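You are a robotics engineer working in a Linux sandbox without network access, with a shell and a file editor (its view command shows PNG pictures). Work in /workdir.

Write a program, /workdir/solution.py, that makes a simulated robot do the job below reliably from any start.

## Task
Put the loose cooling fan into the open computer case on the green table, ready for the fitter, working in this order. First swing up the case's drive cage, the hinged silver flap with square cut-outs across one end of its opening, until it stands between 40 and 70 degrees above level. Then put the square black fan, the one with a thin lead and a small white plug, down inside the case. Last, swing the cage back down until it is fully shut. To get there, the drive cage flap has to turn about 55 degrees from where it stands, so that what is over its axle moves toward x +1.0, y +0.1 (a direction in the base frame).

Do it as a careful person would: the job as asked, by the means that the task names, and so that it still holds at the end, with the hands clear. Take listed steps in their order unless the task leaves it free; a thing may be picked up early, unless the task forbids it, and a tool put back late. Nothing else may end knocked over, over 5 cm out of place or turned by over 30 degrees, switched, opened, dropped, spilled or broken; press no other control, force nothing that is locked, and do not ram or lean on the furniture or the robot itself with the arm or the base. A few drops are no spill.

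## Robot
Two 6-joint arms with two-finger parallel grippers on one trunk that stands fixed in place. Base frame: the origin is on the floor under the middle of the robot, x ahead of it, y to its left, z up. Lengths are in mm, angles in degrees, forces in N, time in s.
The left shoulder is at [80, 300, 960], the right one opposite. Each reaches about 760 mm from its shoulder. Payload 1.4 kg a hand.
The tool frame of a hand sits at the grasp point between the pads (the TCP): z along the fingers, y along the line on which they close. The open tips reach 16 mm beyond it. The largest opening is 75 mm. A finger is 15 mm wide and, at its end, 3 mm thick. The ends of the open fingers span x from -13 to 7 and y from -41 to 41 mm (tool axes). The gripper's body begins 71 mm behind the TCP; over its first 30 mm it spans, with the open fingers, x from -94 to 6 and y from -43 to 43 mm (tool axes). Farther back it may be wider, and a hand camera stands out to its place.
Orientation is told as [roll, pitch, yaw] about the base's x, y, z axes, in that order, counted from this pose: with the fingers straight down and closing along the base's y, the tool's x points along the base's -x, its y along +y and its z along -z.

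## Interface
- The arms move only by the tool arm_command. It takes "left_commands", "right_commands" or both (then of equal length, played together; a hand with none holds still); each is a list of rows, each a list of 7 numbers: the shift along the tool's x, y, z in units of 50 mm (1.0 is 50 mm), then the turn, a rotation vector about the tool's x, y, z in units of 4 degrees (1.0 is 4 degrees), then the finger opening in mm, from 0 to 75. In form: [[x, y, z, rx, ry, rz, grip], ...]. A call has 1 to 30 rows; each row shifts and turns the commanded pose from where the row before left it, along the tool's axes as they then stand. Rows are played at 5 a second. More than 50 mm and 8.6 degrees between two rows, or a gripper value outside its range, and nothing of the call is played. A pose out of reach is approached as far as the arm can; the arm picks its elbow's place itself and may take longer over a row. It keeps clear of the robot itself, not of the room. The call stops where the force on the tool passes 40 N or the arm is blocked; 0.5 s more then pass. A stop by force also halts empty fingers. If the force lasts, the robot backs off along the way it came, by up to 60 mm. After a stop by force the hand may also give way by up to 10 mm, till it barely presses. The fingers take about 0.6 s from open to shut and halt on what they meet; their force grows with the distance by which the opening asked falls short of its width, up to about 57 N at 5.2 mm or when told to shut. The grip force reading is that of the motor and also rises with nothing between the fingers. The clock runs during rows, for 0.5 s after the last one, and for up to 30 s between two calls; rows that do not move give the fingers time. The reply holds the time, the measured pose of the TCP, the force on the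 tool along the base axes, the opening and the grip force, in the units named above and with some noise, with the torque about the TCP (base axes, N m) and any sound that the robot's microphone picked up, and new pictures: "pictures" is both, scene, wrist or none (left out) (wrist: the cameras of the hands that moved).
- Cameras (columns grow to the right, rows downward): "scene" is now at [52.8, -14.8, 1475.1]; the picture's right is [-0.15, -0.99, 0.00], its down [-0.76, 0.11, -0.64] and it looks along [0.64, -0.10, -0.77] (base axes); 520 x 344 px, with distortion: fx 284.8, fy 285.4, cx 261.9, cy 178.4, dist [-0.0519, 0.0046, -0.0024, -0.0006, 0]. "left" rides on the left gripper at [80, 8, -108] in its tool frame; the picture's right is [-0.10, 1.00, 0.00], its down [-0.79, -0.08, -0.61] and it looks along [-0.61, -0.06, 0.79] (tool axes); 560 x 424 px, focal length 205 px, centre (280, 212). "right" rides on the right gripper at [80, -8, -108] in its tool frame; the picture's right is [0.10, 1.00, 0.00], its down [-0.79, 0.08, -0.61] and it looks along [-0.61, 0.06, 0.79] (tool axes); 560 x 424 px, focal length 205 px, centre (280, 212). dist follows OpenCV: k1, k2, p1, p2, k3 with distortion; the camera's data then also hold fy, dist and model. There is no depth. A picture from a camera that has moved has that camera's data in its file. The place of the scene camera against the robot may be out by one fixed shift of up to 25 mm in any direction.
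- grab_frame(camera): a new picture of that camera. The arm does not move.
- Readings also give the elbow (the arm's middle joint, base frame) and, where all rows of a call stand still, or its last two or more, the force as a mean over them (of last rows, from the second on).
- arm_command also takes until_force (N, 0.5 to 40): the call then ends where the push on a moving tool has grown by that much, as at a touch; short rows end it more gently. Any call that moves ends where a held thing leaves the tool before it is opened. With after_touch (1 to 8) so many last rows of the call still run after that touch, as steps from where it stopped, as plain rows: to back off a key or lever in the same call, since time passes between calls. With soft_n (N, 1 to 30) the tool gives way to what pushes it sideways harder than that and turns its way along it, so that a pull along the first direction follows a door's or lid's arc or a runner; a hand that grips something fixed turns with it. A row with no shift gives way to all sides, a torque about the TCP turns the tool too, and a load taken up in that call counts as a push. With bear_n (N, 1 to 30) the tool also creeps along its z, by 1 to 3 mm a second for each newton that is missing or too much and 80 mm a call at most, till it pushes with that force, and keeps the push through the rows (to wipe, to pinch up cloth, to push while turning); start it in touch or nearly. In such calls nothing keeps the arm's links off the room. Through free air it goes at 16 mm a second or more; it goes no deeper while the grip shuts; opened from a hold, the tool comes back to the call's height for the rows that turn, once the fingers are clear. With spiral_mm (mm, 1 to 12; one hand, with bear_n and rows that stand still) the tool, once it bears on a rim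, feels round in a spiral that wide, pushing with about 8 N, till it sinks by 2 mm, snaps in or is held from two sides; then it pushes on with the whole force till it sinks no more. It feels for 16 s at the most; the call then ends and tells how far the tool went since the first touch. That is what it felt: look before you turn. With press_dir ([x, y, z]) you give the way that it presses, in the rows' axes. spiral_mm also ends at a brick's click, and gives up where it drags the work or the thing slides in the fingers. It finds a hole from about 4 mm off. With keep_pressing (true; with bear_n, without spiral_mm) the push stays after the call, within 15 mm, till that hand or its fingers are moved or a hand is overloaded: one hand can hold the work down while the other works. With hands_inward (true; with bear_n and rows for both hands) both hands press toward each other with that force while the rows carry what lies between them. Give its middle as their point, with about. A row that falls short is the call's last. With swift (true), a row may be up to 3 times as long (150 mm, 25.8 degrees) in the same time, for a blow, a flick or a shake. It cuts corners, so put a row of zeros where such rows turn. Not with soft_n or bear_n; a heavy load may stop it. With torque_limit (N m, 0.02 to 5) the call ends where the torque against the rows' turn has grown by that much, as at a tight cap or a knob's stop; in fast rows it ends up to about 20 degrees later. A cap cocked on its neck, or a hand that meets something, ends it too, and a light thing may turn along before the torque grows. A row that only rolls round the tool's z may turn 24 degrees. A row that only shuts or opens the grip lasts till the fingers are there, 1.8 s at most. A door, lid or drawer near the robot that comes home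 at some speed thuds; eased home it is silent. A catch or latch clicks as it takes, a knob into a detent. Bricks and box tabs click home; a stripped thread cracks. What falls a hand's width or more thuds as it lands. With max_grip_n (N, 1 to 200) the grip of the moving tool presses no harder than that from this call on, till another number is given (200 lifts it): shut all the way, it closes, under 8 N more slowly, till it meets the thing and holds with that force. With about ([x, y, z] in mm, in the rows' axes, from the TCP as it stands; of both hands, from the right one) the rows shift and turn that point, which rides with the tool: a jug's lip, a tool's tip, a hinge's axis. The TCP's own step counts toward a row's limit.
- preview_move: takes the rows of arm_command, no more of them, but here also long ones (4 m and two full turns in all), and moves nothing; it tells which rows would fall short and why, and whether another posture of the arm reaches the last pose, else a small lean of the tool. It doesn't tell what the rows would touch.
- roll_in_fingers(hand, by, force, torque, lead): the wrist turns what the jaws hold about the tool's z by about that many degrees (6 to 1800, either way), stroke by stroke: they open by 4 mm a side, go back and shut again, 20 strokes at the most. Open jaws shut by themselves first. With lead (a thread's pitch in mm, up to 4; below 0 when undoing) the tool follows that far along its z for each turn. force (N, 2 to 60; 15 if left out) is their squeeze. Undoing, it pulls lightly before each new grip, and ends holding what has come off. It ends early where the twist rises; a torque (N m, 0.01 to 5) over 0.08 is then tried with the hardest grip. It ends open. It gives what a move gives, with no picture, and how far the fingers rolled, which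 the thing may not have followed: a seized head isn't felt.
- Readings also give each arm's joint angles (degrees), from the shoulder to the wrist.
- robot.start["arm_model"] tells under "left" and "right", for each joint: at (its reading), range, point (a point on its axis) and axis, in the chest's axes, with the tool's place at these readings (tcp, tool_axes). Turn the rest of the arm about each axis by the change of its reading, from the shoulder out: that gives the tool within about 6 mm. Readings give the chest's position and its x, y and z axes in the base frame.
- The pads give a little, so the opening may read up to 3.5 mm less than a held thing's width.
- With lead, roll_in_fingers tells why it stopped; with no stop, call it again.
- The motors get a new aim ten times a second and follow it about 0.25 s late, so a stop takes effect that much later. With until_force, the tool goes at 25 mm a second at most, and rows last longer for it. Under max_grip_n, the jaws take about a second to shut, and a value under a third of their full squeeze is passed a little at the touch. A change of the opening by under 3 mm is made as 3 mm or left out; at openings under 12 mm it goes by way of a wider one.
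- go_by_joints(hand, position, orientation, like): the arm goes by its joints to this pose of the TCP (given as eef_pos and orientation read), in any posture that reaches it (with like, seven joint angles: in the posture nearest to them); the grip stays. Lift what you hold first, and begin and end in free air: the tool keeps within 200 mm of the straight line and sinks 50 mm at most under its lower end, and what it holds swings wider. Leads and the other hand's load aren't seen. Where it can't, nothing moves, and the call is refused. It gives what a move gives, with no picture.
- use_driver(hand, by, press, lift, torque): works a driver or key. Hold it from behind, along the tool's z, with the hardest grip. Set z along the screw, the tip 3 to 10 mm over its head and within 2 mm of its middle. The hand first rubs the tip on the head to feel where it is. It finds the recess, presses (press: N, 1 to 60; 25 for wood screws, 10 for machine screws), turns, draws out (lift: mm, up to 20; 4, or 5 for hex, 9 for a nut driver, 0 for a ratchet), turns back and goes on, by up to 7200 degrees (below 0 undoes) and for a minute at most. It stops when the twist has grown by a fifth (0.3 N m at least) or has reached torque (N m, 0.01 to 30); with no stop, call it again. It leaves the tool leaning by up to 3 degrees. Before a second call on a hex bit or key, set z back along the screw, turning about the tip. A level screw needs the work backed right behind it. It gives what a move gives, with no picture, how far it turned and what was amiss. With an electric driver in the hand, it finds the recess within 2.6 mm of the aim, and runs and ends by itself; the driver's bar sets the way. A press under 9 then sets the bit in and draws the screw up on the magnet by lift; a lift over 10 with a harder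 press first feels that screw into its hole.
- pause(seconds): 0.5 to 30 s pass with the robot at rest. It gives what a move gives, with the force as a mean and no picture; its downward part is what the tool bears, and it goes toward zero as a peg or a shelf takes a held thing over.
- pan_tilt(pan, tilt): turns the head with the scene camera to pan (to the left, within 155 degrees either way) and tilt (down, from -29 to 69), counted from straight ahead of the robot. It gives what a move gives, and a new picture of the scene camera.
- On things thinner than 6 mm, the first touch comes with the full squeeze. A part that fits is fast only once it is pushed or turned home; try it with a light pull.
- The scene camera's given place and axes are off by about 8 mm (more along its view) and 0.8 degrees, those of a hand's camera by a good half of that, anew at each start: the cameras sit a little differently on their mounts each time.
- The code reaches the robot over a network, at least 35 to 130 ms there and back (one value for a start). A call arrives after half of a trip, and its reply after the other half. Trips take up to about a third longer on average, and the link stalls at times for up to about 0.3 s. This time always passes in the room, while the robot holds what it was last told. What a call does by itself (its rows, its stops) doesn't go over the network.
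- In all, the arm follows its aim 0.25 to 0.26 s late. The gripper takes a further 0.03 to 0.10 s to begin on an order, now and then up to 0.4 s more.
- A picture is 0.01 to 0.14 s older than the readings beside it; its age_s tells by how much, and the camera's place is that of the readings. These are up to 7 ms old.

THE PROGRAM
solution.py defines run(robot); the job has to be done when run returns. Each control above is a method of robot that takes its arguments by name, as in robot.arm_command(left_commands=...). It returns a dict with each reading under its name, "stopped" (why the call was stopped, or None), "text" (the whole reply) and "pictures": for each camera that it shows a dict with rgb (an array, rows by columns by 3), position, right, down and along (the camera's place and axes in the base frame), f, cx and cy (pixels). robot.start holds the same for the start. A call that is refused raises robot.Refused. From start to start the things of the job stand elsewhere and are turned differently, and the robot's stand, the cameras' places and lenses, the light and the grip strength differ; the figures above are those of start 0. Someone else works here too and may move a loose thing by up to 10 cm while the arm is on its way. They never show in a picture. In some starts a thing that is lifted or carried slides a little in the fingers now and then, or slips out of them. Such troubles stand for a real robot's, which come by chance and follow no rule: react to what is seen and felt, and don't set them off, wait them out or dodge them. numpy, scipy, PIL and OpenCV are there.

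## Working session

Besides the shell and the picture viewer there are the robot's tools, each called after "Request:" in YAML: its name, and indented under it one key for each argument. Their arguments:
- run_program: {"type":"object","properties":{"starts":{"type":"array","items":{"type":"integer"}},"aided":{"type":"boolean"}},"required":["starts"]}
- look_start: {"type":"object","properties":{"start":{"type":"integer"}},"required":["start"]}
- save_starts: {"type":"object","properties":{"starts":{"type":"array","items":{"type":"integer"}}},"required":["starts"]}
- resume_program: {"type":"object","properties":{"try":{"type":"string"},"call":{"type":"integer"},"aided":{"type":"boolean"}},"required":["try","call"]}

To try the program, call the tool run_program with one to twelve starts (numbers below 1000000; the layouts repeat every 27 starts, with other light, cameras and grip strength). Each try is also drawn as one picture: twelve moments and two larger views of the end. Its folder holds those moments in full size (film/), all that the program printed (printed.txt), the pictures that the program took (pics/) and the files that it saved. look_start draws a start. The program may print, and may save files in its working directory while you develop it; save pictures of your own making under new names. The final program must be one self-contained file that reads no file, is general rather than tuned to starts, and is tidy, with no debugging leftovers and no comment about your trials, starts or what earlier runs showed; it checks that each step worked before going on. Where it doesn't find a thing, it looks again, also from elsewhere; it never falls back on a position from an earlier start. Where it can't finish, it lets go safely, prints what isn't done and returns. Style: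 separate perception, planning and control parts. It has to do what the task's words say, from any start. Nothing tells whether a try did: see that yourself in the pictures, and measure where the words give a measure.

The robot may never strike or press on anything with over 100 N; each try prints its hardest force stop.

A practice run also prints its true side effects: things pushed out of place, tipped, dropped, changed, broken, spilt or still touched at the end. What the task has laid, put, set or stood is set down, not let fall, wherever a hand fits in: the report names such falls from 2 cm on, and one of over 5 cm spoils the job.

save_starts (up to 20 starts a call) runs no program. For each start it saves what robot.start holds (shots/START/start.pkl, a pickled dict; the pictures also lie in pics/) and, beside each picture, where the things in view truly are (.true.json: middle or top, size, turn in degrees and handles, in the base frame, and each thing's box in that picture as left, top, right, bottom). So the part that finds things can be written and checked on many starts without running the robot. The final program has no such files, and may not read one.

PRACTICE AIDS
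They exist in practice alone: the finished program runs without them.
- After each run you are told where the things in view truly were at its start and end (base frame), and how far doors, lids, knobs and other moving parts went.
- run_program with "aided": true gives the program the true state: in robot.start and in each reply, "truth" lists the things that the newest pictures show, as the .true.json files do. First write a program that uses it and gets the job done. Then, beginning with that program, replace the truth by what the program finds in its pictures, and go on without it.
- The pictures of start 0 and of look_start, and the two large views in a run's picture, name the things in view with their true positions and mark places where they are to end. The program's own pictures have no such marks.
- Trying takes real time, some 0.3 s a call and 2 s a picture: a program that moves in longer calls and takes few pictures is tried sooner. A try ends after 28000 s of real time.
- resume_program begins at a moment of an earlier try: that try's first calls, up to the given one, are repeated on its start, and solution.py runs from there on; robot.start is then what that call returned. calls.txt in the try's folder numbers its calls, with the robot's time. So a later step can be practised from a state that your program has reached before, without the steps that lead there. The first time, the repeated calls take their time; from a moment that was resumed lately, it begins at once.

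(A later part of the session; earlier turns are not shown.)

Request:
run_program:
  starts: [118,119,120,121,122,123,124,125,126,127,128,129]

```text
start 118: the program ran to its end; ended at 392 s after 196 calls; force stops 0; side effects: none; picture: runs/056_start118/film.png
truly, at the start (base frame, mm): drive cage flap middle [775.0, 61.0, 932.0], turned to -0.0 degrees (shut 0.0, open 95.0); case fan middle [562.0, -203.0, 792.0], turned -123.0 degrees; computer case middle [685.0, 82.0, 860.0], turned -90.0 degrees; power supply fan rotor middle [519.0, 204.0, 883.0], turned to 0.0 degrees (shut 0.0, open 360.0); kitchen scale tare button middle [544.0, 365.0, 799.0], slid to -0.0 (shut 0.0, open 2.0); fan lead middle [540.0, -212.0, 793.0]; fan plug middle [570.0, -303.0, 782.0], turned -180.0 degrees; fan rotor middle [562.0, -203.0, 794.0], turned to 0.0 degrees (shut 0.0, open 360.0); kitchen scale middle [630.0, 420.0, 789.0], turned -90.0 degrees; card slot cover middle [512.0, -28.0, 841.0], turned -90.0 degrees; processor fan rotor middle [614.0, 61.0, 844.0], turned to -0.0 degrees (shut 0.0, open 360.0); low-profile memory module middle [687.0, 62.0, 805.0], turned -90.0 degrees; dust brush middle [777.0, -410.0, 786.0], turned -180.0 degrees; pass stamp middle [780.0, -230.0, 815.0], turned -100.0 degrees; top grey drawer cabinet drawer middle [628.0, -430.0, 537.0], slid to 0.0 (shut 0.0, open 315.0)
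truly, at the end (base frame, mm): drive cage flap middle [775.0, 61.0, 932.0], turned to -0.0 degrees (shut 0.0, open 95.0); case fan middle [582.0, -57.0, 831.0], turned -176.0 degrees; computer case middle [685.0, 81.0, 860.0], turned -90.0 degrees; kitchen scale tare button middle [544.0, 365.0, 799.0], slid to -0.0 (shut 0.0, open 2.0); power supply fan rotor middle [519.0, 203.0, 883.0], turned to 0.0 degrees (shut 0.0, open 360.0); kitchen scale middle [630.0, 420.0, 789.0], turned -90.0 degrees
truly, parts that move: drive cage flap turns from 0 (shut) to 95 (open) degrees: -0 at the start, -0 to 52.6 on the way, -0 at the end; power supply fan rotor turns from 0 (shut) to 360 (open) degrees: 0 at the start, 0 to 0 on the way, 0 at the end; kitchen scale tare button slides from 0 (shut) to 2 (open) mm: -0 at the start, -0 to -0 on the way, -0 at the end; fan rotor turns from 0 (shut) to 360 (open) degrees: 0 at the start, -14.9 to 0 on the way, -13.9 at the end; processor fan rotor turns from 0 (shut) to 360 (open) degrees: -0 at the start, -0 to -0 on the way, -0 at the end; top grey drawer cabinet drawer slides from 0 (shut) to 315 (open) mm: 0 at the start, 0 to 0 on the way, 0 at the end; top blue drawer cabinet drawer slides from 0 (shut) to 315 (open) mm: 0 at the start, 0 to 0 on the way, 0 at the end; second blue drawer cabinet drawer slides from 0 (shut) to 315 (open) mm: 0 at the start, 0 to 0 on the way, 0 at the end

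start 119: the program ran to its end; ended at 418 s after 194 calls; force stops 0; side effects: none; picture: runs/056_start119/film.png
truly, at the start (base frame, mm): drive cage flap middle [775.0, 61.0, 932.0], turned to -0.0 degrees (shut 0.0, open 95.0); case fan middle [667.0, -295.0, 792.0], turned -168.0 degrees; computer case middle [685.0, 82.0, 860.0], turned -90.0 degrees; power supply fan rotor middle [519.0, 204.0, 883.0], turned to 0.0 degrees (shut 0.0, open 360.0); kitchen scale tare button middle [544.0, 365.0, 799.0], slid to -0.0 (shut 0.0, open 2.0); fan plug middle [570.0, -304.0, 783.0], turned 180.0 degrees; fan lead middle [621.0, -233.0, 781.0]; kitchen scale middle [630.0, 420.0, 789.0], turned -90.0 degrees; fan rotor middle [667.0, -295.0, 794.0], turned to 0.0 degrees (shut 0.0, open 360.0); card slot cover middle [512.0, -28.0, 841.0], turned -90.0 degrees; processor fan rotor middle [614.0, 61.0, 844.0], turned to -0.0 degrees (shut 0.0, open 360.0); low-profile memory module middle [687.0, 62.0, 805.0], turned -90.0 degrees; dust brush middle [777.0, -410.0, 786.0], turned -180.0 degrees; pass stamp middle [780.0, -230.0, 815.0], turned -100.0 degrees; top grey drawer cabinet drawer middle [628.0, -430.0, 537.0], slid to 0.0 (shut 0.0, open 315.0)
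truly, at the end (base frame, mm): drive cage flap middle [775.0, 61.0, 932.0], turned to -0.0 degrees (shut 0.0, open 95.0); case fan middle [581.0, -28.0, 843.0], turned -179.0 degrees; computer case middle [685.0, 82.0, 860.0], turned -90.0 degrees; power supply fan rotor middle [519.0, 204.0, 883.0], turned to 0.0 degrees (shut 0.0, open 360.0); kitchen scale middle [630.0, 420.0, 789.0], turned -90.0 degrees
truly, parts that move: drive cage flap turns from 0 (shut) to 95 (open) degrees: -0 at the start, -0 to 59.2 on the way, -0 at the end; power supply fan rotor turns from 0 (shut) to 360 (open) degrees: 0 at the start, 0 to 0 on the way, 0 at the end; kitchen scale tare button slides from 0 (shut) to 2 (open) mm: -0 at the start, -0 to -0 on the way, -0 at the end; fan rotor turns from 0 (shut) to 360 (open) degrees: 0 at the start, -18.3 to 0 on the way, -16.8 at the end; processor fan rotor turns from 0 (shut) to 360 (open) degrees: -0 at the start, -0 to -0 on the way, -0 at the end; top grey drawer cabinet drawer slides from 0 (shut) to 315 (open) mm: 0 at the start, 0 to 0 on the way, 0 at the end; top blue drawer cabinet drawer slides from 0 (shut) to 315 (open) mm: 0 at the start, 0 to 0 on the way, 0 at the end; second blue drawer cabinet drawer slides from 0 (shut) to 315 (open) mm: 0 at the start, 0 to 0 on the way, 0 at the end

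start 120: the program ran to its end; ended at 329 s after 168 calls; force stops 0; side effects: none; picture: runs/056_start120/film.png
truly, at the start (base frame, mm): drive cage flap middle [742.0, 105.0, 932.0], turned to -0.0 degrees (shut 0.0, open 95.0); case fan middle [670.0, -184.0, 792.0], turned -55.0 degrees; computer case middle [654.0, 133.0, 860.0], turned -95.0 degrees; power supply fan rotor middle [499.0, 269.0, 883.0], turned to 0.0 degrees (shut 0.0, open 360.0); fan plug middle [570.0, -254.0, 783.0], turned -180.0 degrees; fan lead middle [562.0, -193.0, 782.0]; card slot cover middle [472.0, 39.0, 841.0], turned -95.0 degrees; fan rotor middle [670.0, -184.0, 794.0], turned to 0.0 degrees (shut 0.0, open 360.0); processor fan rotor middle [582.0, 119.0, 844.0], turned to -0.0 degrees (shut 0.0, open 360.0); kitchen scale middle [630.0, 470.0, 789.0], turned -90.0 degrees; dust brush middle [777.0, -360.0, 786.0], turned -180.0 degrees; low-profile memory module middle [654.0, 113.0, 805.0], turned -95.0 degrees; pass stamp middle [780.0, -180.0, 815.0], turned -100.0 degrees; top grey drawer cabinet drawer middle [628.0, -380.0, 537.0], slid to 0.0 (shut 0.0, open 315.0)
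truly, at the end (base frame, mm): drive cage flap middle [742.0, 105.0, 932.0], turned to -0.0 degrees (shut 0.0, open 95.0); case fan middle [548.0, 60.0, 839.0], turned -95.0 degrees; computer case middle [654.0, 133.0, 860.0], turned -95.0 degrees; power supply fan rotor middle [499.0, 269.0, 883.0], turned to 0.0 degrees (shut 0.0, open 360.0); kitchen scale tare button middle [544.0, 415.0, 799.0], slid to -0.0 (shut 0.0, open 2.0); kitchen scale middle [630.0, 470.0, 789.0], turned -90.0 degrees
truly, parts that move: drive cage flap turns from 0 (shut) to 95 (open) degrees: -0 at the start, -0 to 51.7 on the way, -0 at the end; power supply fan rotor turns from 0 (shut) to 360 (open) degrees: 0 at the start, 0 to 0 on the way, 0 at the end; fan rotor turns from 0 (shut) to 360 (open) degrees: 0 at the start, -11.8 to 13 on the way, 12.1 at the end; processor fan rotor turns from 0 (shut) to 360 (open) degrees: -0 at the start, -0 to -0 on the way, 0 at the end; top grey drawer cabinet drawer slides from 0 (shut) to 315 (open) mm: 0 at the start, 0 to 0 on the way, 0 at the end; kitchen scale tare button slides from 0 (shut) to 2 (open) mm: -0 at the start, -0 to -0 on the way, -0 at the end; top blue drawer cabinet drawer slides from 0 (shut) to 315 (open) mm: 0 at the start, 0 to 0 on the way, 0 at the end; second blue drawer cabinet drawer slides from 0 (shut) to 315 (open) mm: 0 at the start, 0 to 0 on the way, 0 at the end

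start 121: the program ran to its end; ended at 318 s after 167 calls; force stops 0; side effects: none; picture: runs/056_start121/film.png
truly, at the start (base frame, mm): drive cage flap middle [720.0, 144.0, 932.0], turned to -0.0 degrees (shut 0.0, open 95.0); case fan middle [600.0, -128.0, 792.0], turned -122.0 degrees; computer case middle [628.0, 153.0, 860.0], turned -83.0 degrees; power supply fan rotor middle [447.0, 252.0, 883.0], turned to 0.0 degrees (shut 0.0, open 360.0); fan lead middle [541.0, -123.0, 781.0]; fan rotor middle [600.0, -128.0, 794.0], turned to -0.0 degrees (shut 0.0, open 360.0); processor fan rotor middle [560.0, 123.0, 844.0], turned to -0.0 degrees (shut 0.0, open 360.0); card slot cover middle [470.0, 22.0, 841.0], turned -83.0 degrees; low-profile memory module middle [632.0, 133.0, 805.0], turned -83.0 degrees; dust brush middle [777.0, -310.0, 786.0], turned -180.0 degrees; kitchen scale middle [630.0, 520.0, 789.0], turned -90.0 degrees; top grey drawer cabinet drawer middle [628.0, -330.0, 537.0], slid to 0.0 (shut 0.0, open 315.0); pass stamp middle [780.0, -130.0, 815.0], turned -100.0 degrees; graphics card middle [792.0, -442.0, 787.0], turned -180.0 degrees
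truly, at the end (base frame, mm): drive cage flap middle [720.0, 144.0, 932.0], turned to -0.0 degrees (shut 0.0, open 95.0); case fan middle [536.0, 1.0, 830.0], turned -169.0 degrees; computer case middle [628.0, 153.0, 860.0], turned -83.0 degrees; power supply fan rotor middle [447.0, 252.0, 883.0], turned to 0.0 degrees (shut 0.0, open 360.0); kitchen scale middle [630.0, 520.0, 789.0], turned -90.0 degrees
truly, parts that move: drive cage flap turns from 0 (shut) to 95 (open) degrees: -0 at the start, -0 to 53.5 on the way, -0 at the end; power supply fan rotor turns from 0 (shut) to 360 (open) degrees: 0 at the start, 0 to 0 on the way, 0 at the end; fan rotor turns from 0 (shut) to 360 (open) degrees: -0 at the start, -5.9 to 94.2 on the way, 86.1 at the end; processor fan rotor turns from 0 (shut) to 360 (open) degrees: -0 at the start, -0 to -0 on the way, -0 at the end; top grey drawer cabinet drawer slides from 0 (shut) to 315 (open) mm: 0 at the start, 0 to 0 on the way, 0 at the end; kitchen scale tare button slides from 0 (shut) to 2 (open) mm: -0 at the start, -0 to -0 on the way, -0 at the end; top blue drawer cabinet drawer slides from 0 (shut) to 315 (open) mm: 0 at the start, 0 to 0 on the way, 0 at the end; second blue drawer cabinet drawer slides from 0 (shut) to 315 (open) mm: 0 at the start, 0 to 0 on the way, 0 at the end

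start 122: the program ran to its end; ended at 522 s after 276 calls; force stops 0; side effects: none; picture: runs/056_start122/film.png
truly, at the start (base frame, mm): drive cage flap middle [725.0, 11.0, 932.0], turned to -0.0 degrees (shut 0.0, open 95.0); case fan middle [494.0, -224.0, 792.0], turned 27.0 degrees; computer case middle [635.0, 32.0, 860.0], turned -90.0 degrees; kitchen scale tare button middle [494.0, 315.0, 799.0], slid to -0.0 (shut 0.0, open 2.0); fan lead middle [511.0, -306.0, 812.0]; fan rotor middle [494.0, -224.0, 794.0], turned to -0.0 degrees (shut 0.0, open 360.0); power supply fan rotor middle [469.0, 154.0, 883.0], turned to 0.0 degrees (shut 0.0, open 360.0); fan plug middle [520.0, -354.0, 782.0], turned 180.0 degrees; kitchen scale middle [580.0, 370.0, 789.0], turned -90.0 degrees; card slot cover middle [462.0, -78.0, 841.0], turned -90.0 degrees; processor fan rotor middle [564.0, 11.0, 844.0], turned to -0.0 degrees (shut 0.0, open 360.0); pass stamp middle [730.0, -280.0, 815.0], turned -100.0 degrees; dust brush middle [727.0, -460.0, 786.0], turned -180.0 degrees; low-profile memory module middle [637.0, 12.0, 805.0], turned -90.0 degrees; top blue drawer cabinet drawer middle [578.0, -140.0, 537.0], slid to 0.0 (shut 0.0, open 315.0); top grey drawer cabinet drawer middle [578.0, -480.0, 537.0], slid to 0.0 (shut 0.0, open 315.0)
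truly, at the end (base frame, mm): drive cage flap middle [725.0, 11.0, 932.0], turned to -0.0 degrees (shut 0.0, open 95.0); case fan middle [534.0, -48.0, 838.0], turned -2.0 degrees; computer case middle [635.0, 32.0, 860.0], turned -90.0 degrees; kitchen scale tare button middle [494.0, 315.0, 799.0], slid to -0.0 (shut 0.0, open 2.0); power supply fan rotor middle [469.0, 154.0, 883.0], turned to 0.0 degrees (shut 0.0, open 360.0); kitchen scale middle [580.0, 370.0, 789.0], turned -90.0 degrees; card slot cover middle [462.0, -78.0, 841.0], turned -90.0 degrees; dust brush middle [727.0, -460.0, 786.0], turned -180.0 degrees; fan lead middle [484.0, -78.0, 864.0]
truly, parts that move: drive cage flap turns from 0 (shut) to 95 (open) degrees: -0 at the start, -0 to 53.2 on the way, -0 at the end; kitchen scale tare button slides from 0 (shut) to 2 (open) mm: -0 at the start, -0 to -0 on the way, -0 at the end; fan rotor turns from 0 (shut) to 360 (open) degrees: -0 at the start, -0 to 204.7 on the way, 41.9 at the end; power supply fan rotor turns from 0 (shut) to 360 (open) degrees: 0 at the start, 0 to 0 on the way, 0 at the end; processor fan rotor turns from 0 (shut) to 360 (open) degrees: -0 at the start, -0 to -0 on the way, 0 at the end; top blue drawer cabinet drawer slides from 0 (shut) to 315 (open) mm: 0 at the start, 0 to 0 on the way, 0 at the end; top grey drawer cabinet drawer slides from 0 (shut) to 315 (open) mm: 0 at the start, 0 to 0 on the way, 0 at the end; second blue drawer cabinet drawer slides from 0 (shut) to 315 (open) mm: 0 at the start, 0 to 0 on the way, 0 at the end

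start 123: the program ran to its end; ended at 416 s after 207 calls; force stops 0; side effects: none; picture: runs/056_start123/film.png
truly, at the start (base frame, mm): drive cage flap middle [725.0, 61.0, 932.0], turned to -0.0 degrees (shut 0.0, open 95.0); case fan middle [490.0, -212.0, 792.0], turned 120.0 degrees; computer case middle [635.0, 82.0, 860.0], turned -90.0 degrees; fan rotor middle [490.0, -212.0, 794.0], turned to 0.0 degrees (shut 0.0, open 360.0); fan plug middle [520.0, -304.0, 783.0], turned -180.0 degrees; power supply fan rotor middle [469.0, 204.0, 883.0], turned to 0.0 degrees (shut 0.0, open 360.0); fan lead middle [551.0, -233.0, 781.0]; kitchen scale tare button middle [494.0, 365.0, 799.0], slid to -0.0 (shut 0.0, open 2.0); card slot cover middle [462.0, -28.0, 841.0], turned -90.0 degrees; kitchen scale middle [580.0, 420.0, 789.0], turned -90.0 degrees; pass stamp middle [730.0, -230.0, 815.0], turned -100.0 degrees; dust brush middle [727.0, -410.0, 786.0], turned -180.0 degrees; processor fan rotor middle [564.0, 61.0, 844.0], turned to -0.0 degrees (shut 0.0, open 360.0); top grey drawer cabinet drawer middle [578.0, -430.0, 537.0], slid to 0.0 (shut 0.0, open 315.0); low-profile memory module middle [637.0, 62.0, 805.0], turned -90.0 degrees; graphics card middle [742.0, -542.0, 787.0], turned -180.0 degrees
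truly, at the end (base frame, mm): drive cage flap middle [725.0, 61.0, 932.0], turned to -0.0 degrees (shut 0.0, open 95.0); case fan middle [529.0, -28.0, 843.0], turned 179.0 degrees; computer case middle [635.0, 81.0, 860.0], turned -90.0 degrees; kitchen scale tare button middle [494.0, 365.0, 799.0], slid to -0.0 (shut 0.0, open 2.0); power supply fan rotor middle [469.0, 204.0, 883.0], turned to 0.0 degrees (shut 0.0, open 360.0); kitchen scale middle [580.0, 420.0, 789.0], turned -90.0 degrees; dust brush middle [727.0, -410.0, 786.0], turned -180.0 degrees
truly, parts that move: drive cage flap turns from 0 (shut) to 95 (open) degrees: -0 at the start, -0 to 53.9 on the way, -0 at the end; fan rotor turns from 0 (shut) to 360 (open) degrees: 0 at the start, 0 to 140.5 on the way, 124.4 at the end; power supply fan rotor turns from 0 (shut) to 360 (open) degrees: 0 at the start, 0 to 0 on the way, 0 at the end; kitchen scale tare button slides from 0 (shut) to 2 (open) mm: -0 at the start, -0 to -0 on the way, -0 at the end; processor fan rotor turns from 0 (shut) to 360 (open) degrees: -0 at the start, -0 to -0 on the way, 0 at the end; top grey drawer cabinet drawer slides from 0 (shut) to 315 (open) mm: 0 at the start, 0 to 0 on the way, 0 at the end; top blue drawer cabinet drawer slides from 0 (shut) to 315 (open) mm: 0 at the start, 0 to 0 on the way, 0 at the end; second blue drawer cabinet drawer slides from 0 (shut) to 315 (open) mm: 0 at the start, 0 to 0 on the way, 0 at the end

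start 124: the program ran to its end; ended at 324 s after 168 calls; force stops 0; side effects: none; picture: runs/056_start124/film.png
truly, at the start (base frame, mm): drive cage flap middle [734.0, 122.0, 932.0], turned to -0.0 degrees (shut 0.0, open 95.0); case fan middle [518.0, -163.0, 794.0], turned -137.0 degrees; computer case middle [645.0, 146.0, 860.0], turned -92.0 degrees; power supply fan rotor middle [483.0, 273.0, 883.0], turned to 0.0 degrees (shut 0.0, open 360.0); fan lead middle [510.0, -179.0, 783.0]; fan rotor middle [518.0, -163.0, 796.0], turned to -0.0 degrees (shut 0.0, open 360.0); fan plug middle [569.0, -254.0, 782.0], turned -178.0 degrees; card slot cover middle [468.0, 42.0, 841.0], turned -92.0 degrees; processor fan rotor middle [573.0, 128.0, 844.0], turned to -0.0 degrees (shut 0.0, open 360.0); kitchen scale middle [630.0, 470.0, 789.0], turned -90.0 degrees; dust brush middle [777.0, -360.0, 786.0], turned -180.0 degrees; low-profile memory module middle [646.0, 126.0, 805.0], turned -92.0 degrees; pass stamp middle [780.0, -180.0, 815.0], turned -100.0 degrees; top grey drawer cabinet drawer middle [628.0, -380.0, 537.0], slid to 0.0 (shut 0.0, open 315.0)
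truly, at the end (base frame, mm): drive cage flap middle [734.0, 122.0, 932.0], turned to -0.0 degrees (shut 0.0, open 95.0); case fan middle [538.0, 38.0, 843.0], turned -175.0 degrees; computer case middle [645.0, 146.0, 860.0], turned -92.0 degrees; power supply fan rotor middle [483.0, 273.0, 883.0], turned to 0.0 degrees (shut 0.0, open 360.0); kitchen scale middle [630.0, 470.0, 789.0], turned -90.0 degrees
truly, parts that move: drive cage flap turns from 0 (shut) to 95 (open) degrees: -0 at the start, -0 to 56.5 on the way, -0 at the end; power supply fan rotor turns from 0 (shut) to 360 (open) degrees: 0 at the start, 0 to 0 on the way, 0 at the end; fan rotor turns from 0 (shut) to 360 (open) degrees: -0 at the start, -14.6 to 0.1 on the way, 0.1 at the end; processor fan rotor turns from 0 (shut) to 360 (open) degrees: -0 at the start, -0 to -0 on the way, 0 at the end; top grey drawer cabinet drawer slides from 0 (shut) to 315 (open) mm: 0 at the start, 0 to 0 on the way, 0 at the end; kitchen scale tare button slides from 0 (shut) to 2 (open) mm: -0 at the start, -0 to -0 on the way, -0 at the end; top blue drawer cabinet drawer slides from 0 (shut) to 315 (open) mm: 0 at the start, 0 to 0 on the way, 0 at the end; second blue drawer cabinet drawer slides from 0 (shut) to 315 (open) mm: 0 at the start, 0 to 0 on the way, 0 at the end

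start 125: the program ran to its end; ended at 325 s after 170 calls; force stops 0; side effects: none; picture: runs/056_start125/film.png
truly, at the start (base frame, mm): drive cage flap middle [622.0, 278.0, 932.0], turned to -0.0 degrees (shut 0.0, open 95.0); case fan middle [586.0, -117.0, 794.0], turned 92.0 degrees; computer case middle [534.0, 305.0, 860.0], turned -94.0 degrees; processor fan rotor middle [462.0, 290.0, 844.0], turned to -0.0 degrees (shut 0.0, open 360.0); card slot cover middle [353.0, 209.0, 841.0], turned -94.0 degrees; low-profile memory module middle [535.0, 285.0, 805.0], turned -94.0 degrees; fan plug middle [471.0, -105.0, 783.0], turned 171.0 degrees; fan lead middle [551.0, -140.0, 785.0]; fan rotor middle [586.0, -117.0, 795.0], turned to 0.0 degrees (shut 0.0, open 360.0); dust brush middle [677.0, -210.0, 786.0], turned -180.0 degrees; graphics card middle [692.0, -342.0, 787.0], turned -180.0 degrees; kitchen scale middle [530.0, 620.0, 789.0], turned -90.0 degrees; top grey drawer cabinet drawer middle [528.0, -230.0, 537.0], slid to 0.0 (shut 0.0, open 315.0); pass stamp middle [680.0, -30.0, 815.0], turned -100.0 degrees; top blue drawer cabinet drawer middle [528.0, 110.0, 537.0], slid to 0.0 (shut 0.0, open 315.0)
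truly, at the end (base frame, mm): drive cage flap middle [622.0, 278.0, 932.0], turned to -0.0 degrees (shut 0.0, open 95.0); case fan middle [420.0, 193.0, 845.0], turned 165.0 degrees; computer case middle [534.0, 305.0, 860.0], turned -94.0 degrees; processor fan rotor middle [462.0, 290.0, 844.0], turned to 0.0 degrees (shut 0.0, open 360.0); card slot cover middle [353.0, 209.0, 841.0], turned -94.0 degrees; kitchen scale middle [530.0, 620.0, 789.0], turned -90.0 degrees; fan lead middle [403.0, 188.0, 806.0]; fan plug middle [416.0, 199.0, 798.0], turned 15.0 degrees; low-profile memory module middle [535.0, 285.0, 805.0], turned -94.0 degrees; graphics card middle [692.0, -342.0, 787.0], turned -180.0 degrees
truly, parts that move: drive cage flap turns from 0 (shut) to 95 (open) degrees: -0 at the start, -0 to 55.9 on the way, -0 at the end; processor fan rotor turns from 0 (shut) to 360 (open) degrees: -0 at the start, -0 to -0 on the way, 0 at the end; fan rotor turns from 0 (shut) to 360 (open) degrees: 0 at the start, -32.1 to 0 on the way, -28.8 at the end; top grey drawer cabinet drawer slides from 0 (shut) to 315 (open) mm: 0 at the start, 0 to 0 on the way, 0 at the end; top blue drawer cabinet drawer slides from 0 (shut) to 315 (open) mm: 0 at the start, 0 to 0 on the way, 0 at the end; power supply fan rotor turns from 0 (shut) to 360 (open) degrees: 0 at the start, 0 to 0 on the way, 0 at the end; kitchen scale tare button slides from 0 (shut) to 2 (open) mm: -0 at the start, -0 to -0 on the way, -0 at the end

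start 126: the program ran to its end; ended at 343 s after 165 calls; force stops 0; side effects: none; picture: runs/056_start126/film.png
truly, at the start (base frame, mm): drive cage flap middle [775.0, 111.0, 932.0], turned to -0.0 degrees (shut 0.0, open 95.0); case fan middle [676.0, -173.0, 792.0], turned -58.0 degrees; computer case middle [685.0, 132.0, 860.0], turned -90.0 degrees; power supply fan rotor middle [519.0, 254.0, 883.0], turned to 0.0 degrees (shut 0.0, open 360.0); fan plug middle [570.0, -254.0, 783.0], turned 180.0 degrees; fan lead middle [564.0, -187.0, 782.0]; processor fan rotor middle [614.0, 111.0, 844.0], turned to -0.0 degrees (shut 0.0, open 360.0); card slot cover middle [512.0, 22.0, 841.0], turned -90.0 degrees; kitchen scale middle [630.0, 470.0, 789.0], turned -90.0 degrees; fan rotor middle [676.0, -173.0, 794.0], turned to 0.0 degrees (shut 0.0, open 360.0); low-profile memory module middle [687.0, 112.0, 805.0], turned -90.0 degrees; dust brush middle [777.0, -360.0, 786.0], turned -180.0 degrees; pass stamp middle [780.0, -180.0, 815.0], turned -100.0 degrees; top grey drawer cabinet drawer middle [628.0, -380.0, 537.0], slid to 0.0 (shut 0.0, open 315.0); graphics card middle [792.0, -492.0, 787.0], turned -180.0 degrees
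truly, at the end (base frame, mm): drive cage flap middle [775.0, 111.0, 932.0], turned to -0.0 degrees (shut 0.0, open 95.0); case fan middle [593.0, 22.0, 843.0], turned 95.0 degrees; computer case middle [685.0, 132.0, 860.0], turned -90.0 degrees; power supply fan rotor middle [519.0, 254.0, 883.0], turned to 0.0 degrees (shut 0.0, open 360.0); kitchen scale middle [630.0, 470.0, 789.0], turned -90.0 degrees
truly, parts that move: drive cage flap turns from 0 (shut) to 95 (open) degrees: -0 at the start, -0 to 52.3 on the way, -0 at the end; power supply fan rotor turns from 0 (shut) to 360 (open) degrees: 0 at the start, 0 to 0 on the way, 0 at the end; processor fan rotor turns from 0 (shut) to 360 (open) degrees: -0 at the start, -0 to -0 on the way, -0 at the end; fan rotor turns from 0 (shut) to 360 (open) degrees: 0 at the start, -16.3 to 0 on the way, -16.3 at the end; top grey drawer cabinet drawer slides from 0 (shut) to 315 (open) mm: 0 at the start, 0 to 0 on the way, 0 at the end; top blue drawer cabinet drawer slides from 0 (shut) to 315 (open) mm: 0 at the start, 0 to 0 on the way, 0 at the end; second blue drawer cabinet drawer slides from 0 (shut) to 315 (open) mm: 0 at the start, 0 to 0 on the way, 0 at the end

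start 127: the program ran to its end; ended at 378 s after 203 calls; force stops 0; side effects: none; picture: runs/056_start127/film.png
truly, at the start (base frame, mm): drive cage flap middle [766.0, 123.0, 932.0], turned to -0.0 degrees (shut 0.0, open 95.0); case fan middle [600.0, -161.0, 792.0], turned 49.0 degrees; computer case middle [676.0, 145.0, 860.0], turned -91.0 degrees; power supply fan rotor middle [512.0, 269.0, 883.0], turned to 0.0 degrees (shut 0.0, open 360.0); fan plug middle [570.0, -254.0, 783.0], turned -180.0 degrees; fan lead middle [594.0, -227.0, 799.0]; fan rotor middle [600.0, -161.0, 794.0], turned to -0.0 degrees (shut 0.0, open 360.0); card slot cover middle [501.0, 37.0, 841.0], turned -91.0 degrees; processor fan rotor middle [605.0, 125.0, 844.0], turned to -0.0 degrees (shut 0.0, open 360.0); kitchen scale middle [630.0, 470.0, 789.0], turned -90.0 degrees; dust brush middle [777.0, -360.0, 786.0], turned -180.0 degrees; pass stamp middle [780.0, -180.0, 815.0], turned -100.0 degrees; low-profile memory module middle [678.0, 125.0, 805.0], turned -91.0 degrees; top grey drawer cabinet drawer middle [628.0, -380.0, 537.0], slid to 0.0 (shut 0.0, open 315.0)
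truly, at the end (base frame, mm): drive cage flap middle [766.0, 123.0, 932.0], turned to -0.0 degrees (shut 0.0, open 95.0); case fan middle [573.0, 67.0, 838.0], turned -3.0 degrees; computer case middle [676.0, 145.0, 860.0], turned -91.0 degrees; power supply fan rotor middle [512.0, 269.0, 883.0], turned to 0.0 degrees (shut 0.0, open 360.0); kitchen scale middle [630.0, 470.0, 789.0], turned -90.0 degrees
truly, parts that move: drive cage flap turns from 0 (shut) to 95 (open) degrees: -0 at the start, -0 to 56.4 on the way, -0 at the end; power supply fan rotor turns from 0 (shut) to 360 (open) degrees: 0 at the start, 0 to 0 on the way, 0 at the end; fan rotor turns from 0 (shut) to 360 (open) degrees: -0 at the start, -0 to 20.4 on the way, 19.7 at the end; processor fan rotor turns from 0 (shut) to 360 (open) degrees: -0 at the start, -0 to -0 on the way, 0 at the end; top grey drawer cabinet drawer slides from 0 (shut) to 315 (open) mm: 0 at the start, 0 to 0 on the way, 0 at the end; top blue drawer cabinet drawer slides from 0 (shut) to 315 (open) mm: 0 at the start, 0 to 0 on the way, 0 at the end; second blue drawer cabinet drawer slides from 0 (shut) to 315 (open) mm: 0 at the start, 0 to 0 on the way, 0 at the end

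start 128: the program ran to its end; ended at 527 s after 269 calls; force stops 0; side effects: none; picture: runs/056_start128/film.png
truly, at the start (base frame, mm): drive cage flap middle [775.0, 61.0, 932.0], turned to -0.0 degrees (shut 0.0, open 95.0); case fan middle [681.0, -243.0, 792.0], turned -39.0 degrees; computer case middle [685.0, 81.0, 860.0], turned -90.0 degrees; power supply fan rotor middle [519.0, 203.0, 883.0], turned to 0.0 degrees (shut 0.0, open 360.0); kitchen scale tare button middle [544.0, 365.0, 799.0], slid to -0.0 (shut 0.0, open 2.0); fan plug middle [570.0, -304.0, 783.0], turned -180.0 degrees; fan lead middle [592.0, -258.0, 787.0]; kitchen scale middle [630.0, 420.0, 789.0], turned -90.0 degrees; card slot cover middle [512.0, -28.0, 841.0], turned -90.0 degrees; fan rotor middle [681.0, -243.0, 794.0], turned to 0.0 degrees (shut 0.0, open 360.0); processor fan rotor middle [614.0, 61.0, 844.0], turned to 0.0 degrees (shut 0.0, open 360.0); low-profile memory module middle [687.0, 61.0, 805.0], turned -90.0 degrees; pass stamp middle [780.0, -230.0, 815.0], turned -100.0 degrees; dust brush middle [777.0, -410.0, 786.0], turned -180.0 degrees; top grey drawer cabinet drawer middle [628.0, -430.0, 537.0], slid to 0.0 (shut 0.0, open 315.0)
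truly, at the end (base frame, mm): drive cage flap middle [775.0, 61.0, 932.0], turned to -0.0 degrees (shut 0.0, open 95.0); case fan middle [568.0, -23.0, 847.0], turned -178.0 degrees; computer case middle [685.0, 82.0, 860.0], turned -90.0 degrees; power supply fan rotor middle [519.0, 204.0, 883.0], turned to 0.0 degrees (shut 0.0, open 360.0); kitchen scale middle [630.0, 420.0, 789.0], turned -90.0 degrees
truly, parts that move: drive cage flap turns from 0 (shut) to 95 (open) degrees: -0 at the start, -0 to 58.7 on the way, -0 at the end; power supply fan rotor turns from 0 (shut) to 360 (open) degrees: 0 at the start, 0 to 0 on the way, 0 at the end; kitchen scale tare button slides from 0 (shut) to 2 (open) mm: -0 at the start, -0 to -0 on the way, -0 at the end; fan rotor turns from 0 (shut) to 360 (open) degrees: 0 at the start, -22.4 to 0 on the way, -22.4 at the end; processor fan rotor turns from 0 (shut) to 360 (open) degrees: 0 at the start, 0 to 0 on the way, 0 at the end; top grey drawer cabinet drawer slides from 0 (shut) to 315 (open) mm: 0 at the start, 0 to 0 on the way, 0 at the end; top blue drawer cabinet drawer slides from 0 (shut) to 315 (open) mm: 0 at the start, 0 to 0 on the way, 0 at the end; second blue drawer cabinet drawer slides from 0 (shut) to 315 (open) mm: 0 at the start, 0 to 0 on the way, 0 at the end

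start 129: the program ran to its end; ended at 321 s after 170 calls; force stops 0; side effects: none; picture: runs/056_start129/film.png
truly, at the start (base frame, mm): drive cage flap middle [738.0, 44.0, 932.0], turned to -0.0 degrees (shut 0.0, open 95.0); case fan middle [631.0, -270.0, 794.0], turned 178.0 degrees; computer case middle [649.0, 68.0, 860.0], turned -92.0 degrees; fan plug middle [570.0, -353.0, 783.0], turned -180.0 degrees; power supply fan rotor middle [488.0, 197.0, 883.0], turned to 0.0 degrees (shut 0.0, open 360.0); fan lead middle [603.0, -271.0, 783.0]; fan rotor middle [631.0, -270.0, 796.0], turned to -0.1 degrees (shut 0.0, open 360.0); kitchen scale tare button middle [544.0, 315.0, 799.0], slid to -0.0 (shut 0.0, open 2.0); card slot cover middle [471.0, -34.0, 841.0], turned -92.0 degrees; kitchen scale middle [630.0, 370.0, 789.0], turned -90.0 degrees; processor fan rotor middle [577.0, 50.0, 844.0], turned to -0.0 degrees (shut 0.0, open 360.0); pass stamp middle [780.0, -280.0, 815.0], turned -100.0 degrees; low-profile memory module middle [650.0, 48.0, 805.0], turned -92.0 degrees; top blue drawer cabinet drawer middle [628.0, -140.0, 537.0], slid to 0.0 (shut 0.0, open 315.0)
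truly, at the end (base frame, mm): drive cage flap middle [738.0, 44.0, 932.0], turned to -0.0 degrees (shut 0.0, open 95.0); case fan middle [530.0, -41.0, 846.0], turned 177.0 degrees; computer case middle [649.0, 68.0, 860.0], turned -92.0 degrees; power supply fan rotor middle [488.0, 197.0, 883.0], turned to 0.0 degrees (shut 0.0, open 360.0); kitchen scale middle [630.0, 370.0, 789.0], turned -90.0 degrees
truly, parts that move: drive cage flap turns from 0 (shut) to 95 (open) degrees: -0 at the start, -0 to 56.4 on the way, -0 at the end; power supply fan rotor turns from 0 (shut) to 360 (open) degrees: 0 at the start, 0 to 0 on the way, 0 at the end; fan rotor turns from 0 (shut) to 360 (open) degrees: -0.1 at the start, -17.1 to -0.1 on the way, -16.8 at the end; kitchen scale tare button slides from 0 (shut) to 2 (open) mm: -0 at the start, -0 to -0 on the way, -0 at the end; processor fan rotor turns from 0 (shut) to 360 (open) degrees: -0 at the start, -0 to -0 on the way, 0 at the end; top blue drawer cabinet drawer slides from 0 (shut) to 315 (open) mm: 0 at the start, 0 to 0 on the way, 0 at the end; top grey drawer cabinet drawer slides from 0 (shut) to 315 (open) mm: 0 at the start, 0 to 0 on the way, 0 at the end
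```

```bash
cd /workdir; cp solution.py dev/final_056.py; for s in $(seq 118 129); do echo "== $s: $(cat runs/056_start$s/printed.txt | head -5)"; done; ls runs/056_start122 runs/056_start122/film; head -5 runs/056_start122/calls.txt | cut -c1-300
```

```text
== 118: 
== 119: 
== 120: 
== 121: 
== 122: 
== 123: 
== 124: 
== 125: 
== 126: 
== 127: 
== 128: 
== 129: 
runs/056_start122:
calls.txt
film
film.png
pics
printed.txt
solution.py

runs/056_start122/film:
00_0s.png
01_24s.png
02_52s.png
03_82s.png
04_111s.png
05_140s.png
06_177s.png
07_210s.png
08_262s.png
09_323s.png
10_424s.png
11_522s.png
1 1.8 s arm_command
2 2.5 s arm_command
3 5.5 s arm_command
4 7.2 s arm_command
5 8.0 s arm_command
```

View /workdir/runs/056_start122/film.png

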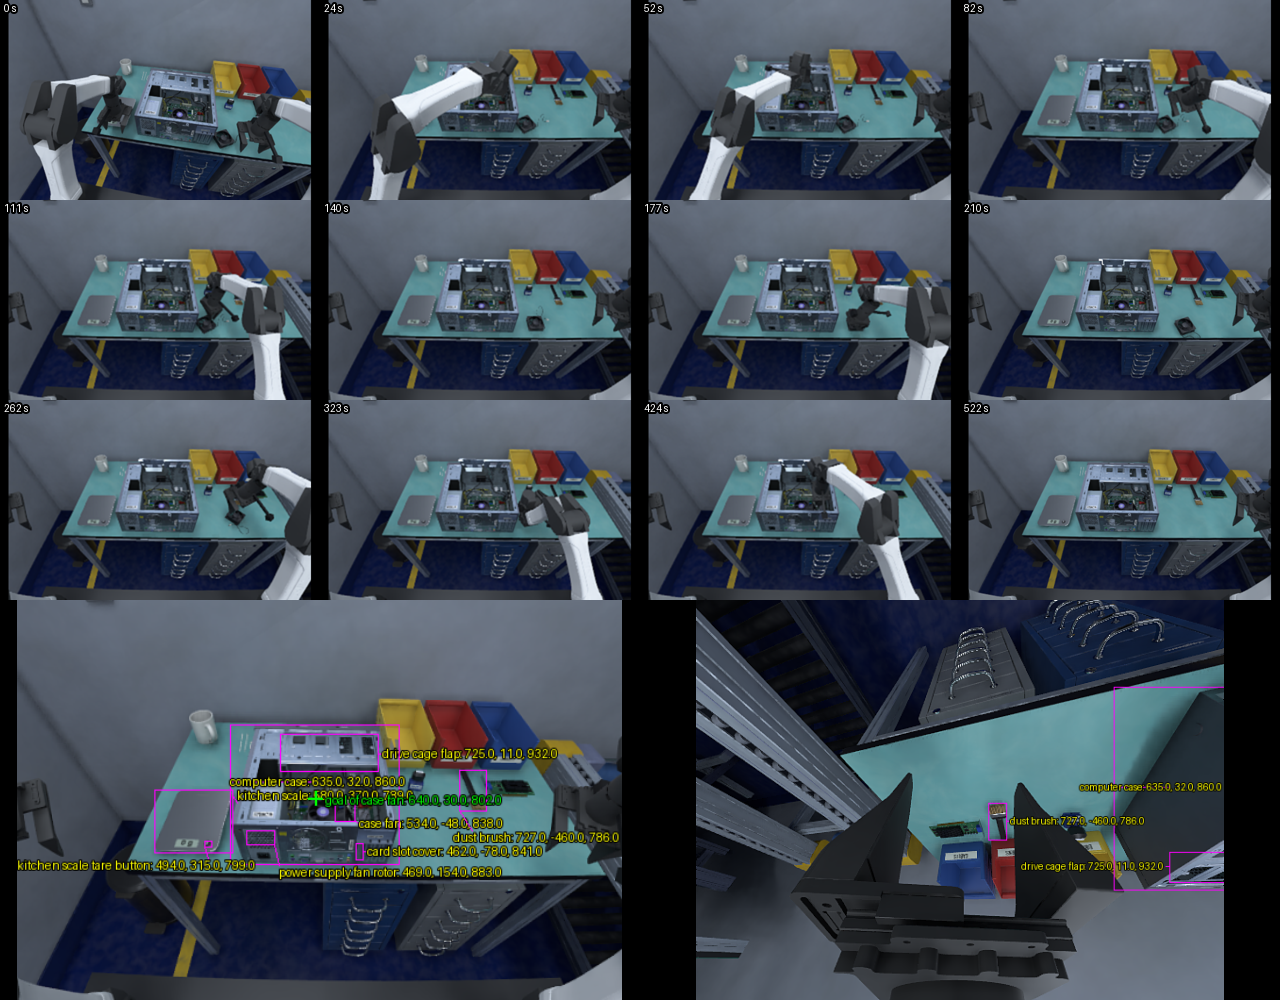

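View /workdir/runs/056_start128/film.png

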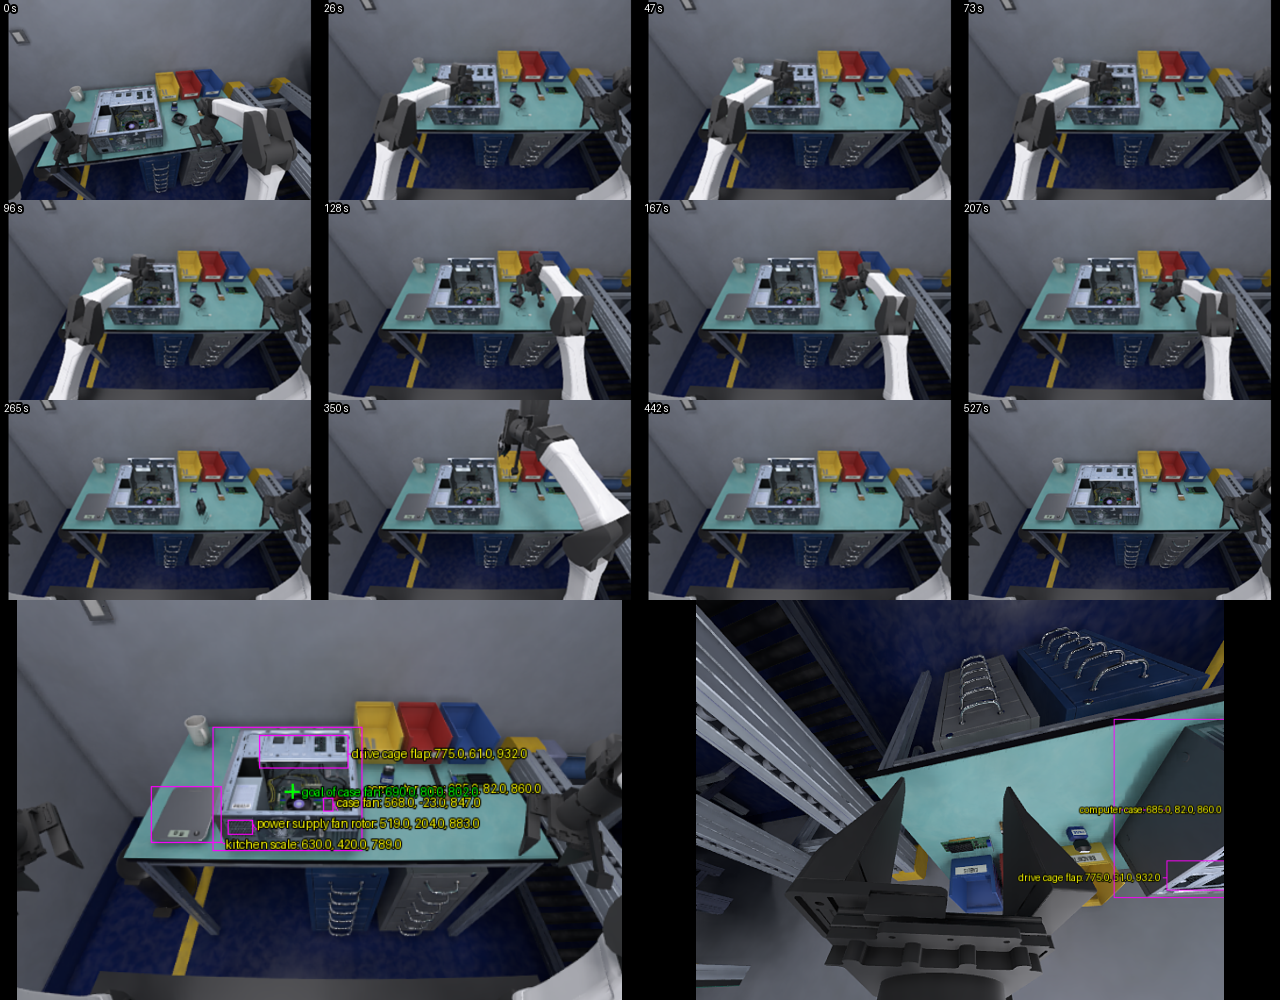

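```bash
cd /workdir; ls runs/056_start122/pics | grep png | tr '\n' ' '; echo; ls runs/056_start128/pics | grep png | tr '\n' ' '; echo; cat dev/mont.py; cat dev/dbg.py | head -120; cat dev/b.sh dev/sm.sh
```

```text
000_left.png 000_right.png 000_scene.png 002_left.png 006_right.png 008_right.png 010_scene.png 013_left.png 016_left.png 048_left.png 051_scene.png 054_right.png 059_right.png 064_right.png 096_scene.png 098_right.png 104_right.png 109_right.png 141_scene.png 143_right.png 147_right.png 152_right.png 172_right.png 181_scene.png 183_right.png 190_right.png 193_right.png 212_right.png 236_right.png 240_right.png 245_right.png 249_right.png 289_left.png 293_left.png 316_left.png 
000_left.png 000_right.png 000_scene.png 002_left.png 006_right.png 008_scene.png 011_left.png 014_left.png 052_left.png 055_left.png 093_left.png 096_scene.png 099_right.png 103_right.png 106_right.png 133_scene.png 135_right.png 139_right.png 144_right.png 167_right.png 187_left.png 189_scene.png 191_right.png 194_right.png 218_right.png 222_right.png 226_right.png 231_right.png 272_left.png 276_left.png 291_left.png 306_left.png 
import pickle,numpy as np,cv2
ims=[]
for s in range(27):
    d=pickle.load(open(f'shots/{s}/start.pkl','rb'))
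    im=d['pictures']['scene']['rgb'][:,:,::-1].copy()
    cv2.putText(im,str(s),(5,20),0,0.7,(0,255,255),2)
    ims.append(im)
for k in range(3):
    cv2.imwrite(f'dev/m{k}.png',np.vstack([np.hstack(ims[k*9+r*3:k*9+r*3+3]) for r in range(3)]))
d=pickle.load(open(f'shots/15/start.pkl','rb'))
im=d['pictures']['scene']['rgb'][:,:,::-1]
cv2.imwrite('dev/a.png',cv2.resize(im[60:260,110:390],None,fx=5,fy=5,interpolation=cv2.INTER_CUBIC))


import pickle
np.set_printoptions(suppress=True, linewidth=200)
def tr(rep): return {t['name']: t for t in rep.get('truth', [])}
def keep(name, x): pickle.dump(x, open(name + '.pkl', 'wb'))
def st(h, tag='', goal=None):
    T = tr(h.reply); g = h.aim if goal is None else goal
    f = T.get('case fan', {})
    print(tag, h.reply['clock'], 'p', h.pose[:3, 3].round(1), 'err', (h.pose[:3, 3] - g[:3, 3]).round(1), rotation_vector(h.pose @ inverse(g)).round(1), 'F', h.reply[h.side + '_force'], 'w', h.opening, h.reply[h.side + '_grip_force'],
          '| fan', f.get('centre'), f.get('yaw'), f.get('tilt'), 'rotor', T.get('fan rotor', {}).get('now'), 'flap', T.get('drive cage flap', {}).get('now'), h.reply['stopped'] or '')
def true_fan(T): f = T['case fan']; return frame((*f['centre'][:2], f['foot_top_z'][1] - 25), (0, 0, f['yaw']))
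def true_case(T): f = T['computer case']; return frame((*f['centre'][:2], 780), (0, 0, f['yaw'] + 90))
DEBUG = True
_log = open("log.txt", "w"); _print = print
def print(*a, **k): _print(*a, file=_log, flush=True)
_views = []
def note_view(h, view):
    _views.append(1); keep('v%02d' % len(_views), dict(pictures={h.side: h.reply['pictures'][h.side]}, pose=view.pose, free=view.free, tool=h.pose, truth=tr(h.reply), opening=h.opening))
def note_scene(reply, view):
    _views.append(1); keep('v%02d' % len(_views), dict(pictures={'scene': reply['pictures']['scene']}, pose=view.pose, free=view.free, truth=tr(reply)))
def ps(P): return f"{P[:3, 3].round(1)}{rotation_vector(P).round(1)}"
def flap_now(h): return tr(h.reply).get('drive cage flap', {}).get('now')
_j = open('joints.txt', 'w')
def note_reply(h):
    a, p = h.arm.joints(np.array([h.aim, h.pose])); _print(int(h.side == 'right'), h.reply['clock'], int(bool(h.reply['stopped'])), h.opening, *a.round(3), *p.round(3), *h.reply[h.side + '_force'], file=_j, flush=True)
    t = h.reply['text']
    for w in ('thud', 'click', 'sound', 'short', 'reach'):
        for line in t.split('\n'):
            if w in line.lower(): print('  TEXT', h.reply['clock'], line[:160])
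def fan_truth(h):
    T = tr(h.reply); f = T.get('case fan'); p = T.get('fan plug')
    return (f"true {f['centre']} y{f['yaw']} t{f['tilt']} z{np.array(f['foot_top_z']) - 780}" if f else '') + (f" plug {p['centre']}" if p else '')
_case = []
def held_truth(job):
    h = job.right; grasp = h.grasp; T = tr(h.reply); f = T.get('case fan'); p = T.get('fan plug'); F = inverse(job.case) @ h.pose @ inverse(grasp)
    if 'computer case' in T: _case[:] = [true_case(T)]
    s = f"fan {carry(F, FAN_MIDDLE).round()} t{np.degrees(np.arccos(F[2, 2])):.0f}"
    if f and _case: s += f" true {carry(inverse(_case[0]), f['centre']).round()} t{f['tilt']} z{np.array(f['foot_top_z']) - 780}"
    if p and _case: s += f" plug {carry(inverse(_case[0]), p['centre']).round()}"
    return s
def note_carry(job, pose, free):
    h = job.right; m = fan_middle(job.case, h.pose, h.grasp)
    if h.reply.get('truth') is not None and m[2] < 125 and in_case(job.case, h.pose, 0):
        h.wait(pictures='wrist'); print('     low', held_truth(job), 'foot est', carry(inverse(job.case) @ h.pose @ inverse(h.grasp), box_corners(FAN_BOX))[:, 2].min().round(), 'F', h.reply['right_force'])
    print('   carry', h.reply['clock'], m.round(), 'err', (h.pose - pose)[:3, 3].round(), 'lag', round(gap(h.pose, h.aim)[0]), 'w', h.opening, '' if free else 'HELD')
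#!/bin/bash
cd /workdir/dev; ./mk.sh p0.py p1.py p2.py p3.py p4.py p5.py p6.py dbg.py p7.py
#!/bin/bash
cd /workdir/runs; for r in $1*; do echo "== $r"; grep "^left \|^hold \|standing\|STOP\|^down\|^out\|Not\|change\|HELD\|clasped\|pinched\|Error\|sunk\|out of reach" $r/log.txt | grep -v "STOPPED right None" | sed 's/right hand out of reach, approached as far as the arm can://' | cut -c1-${2:-125}; done
```

```bash
cd /workdir; cat > dev/e51.py <<'E'
import sys,cv2,numpy as np
run=sys.argv[1]; names=sys.argv[2:]
ims=[]
for n in names:
    im=cv2.imread(f'runs/{run}/pics/{n}.png'); im=cv2.resize(im,(400,300))
    im=np.clip(255*(im/255.)**0.7,0,255).astype(np.uint8)
    cv2.putText(im,n,(5,18),0,0.6,(0,255,255),2); ims.append(im)
while len(ims)%4: ims.append(ims[0]*0)
cv2.imwrite('dev/a.png',np.vstack([np.hstack(ims[i:i+4]) for i in range(0,len(ims),4)]))
E
python3 dev/e51.py 056_start122 054_right 064_right 096_scene 098_right 109_right 141_scene 143_right 152_right 172_right 183_right 193_right 212_right; cp dev/a.png dev/b.png; python3 dev/e51.py 056_start128 014_left 052_left 055_left 093_left 099_right 106_right 135_right 144_right 167_right 187_left 191_right 194_right
```

```text
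(no output)
```

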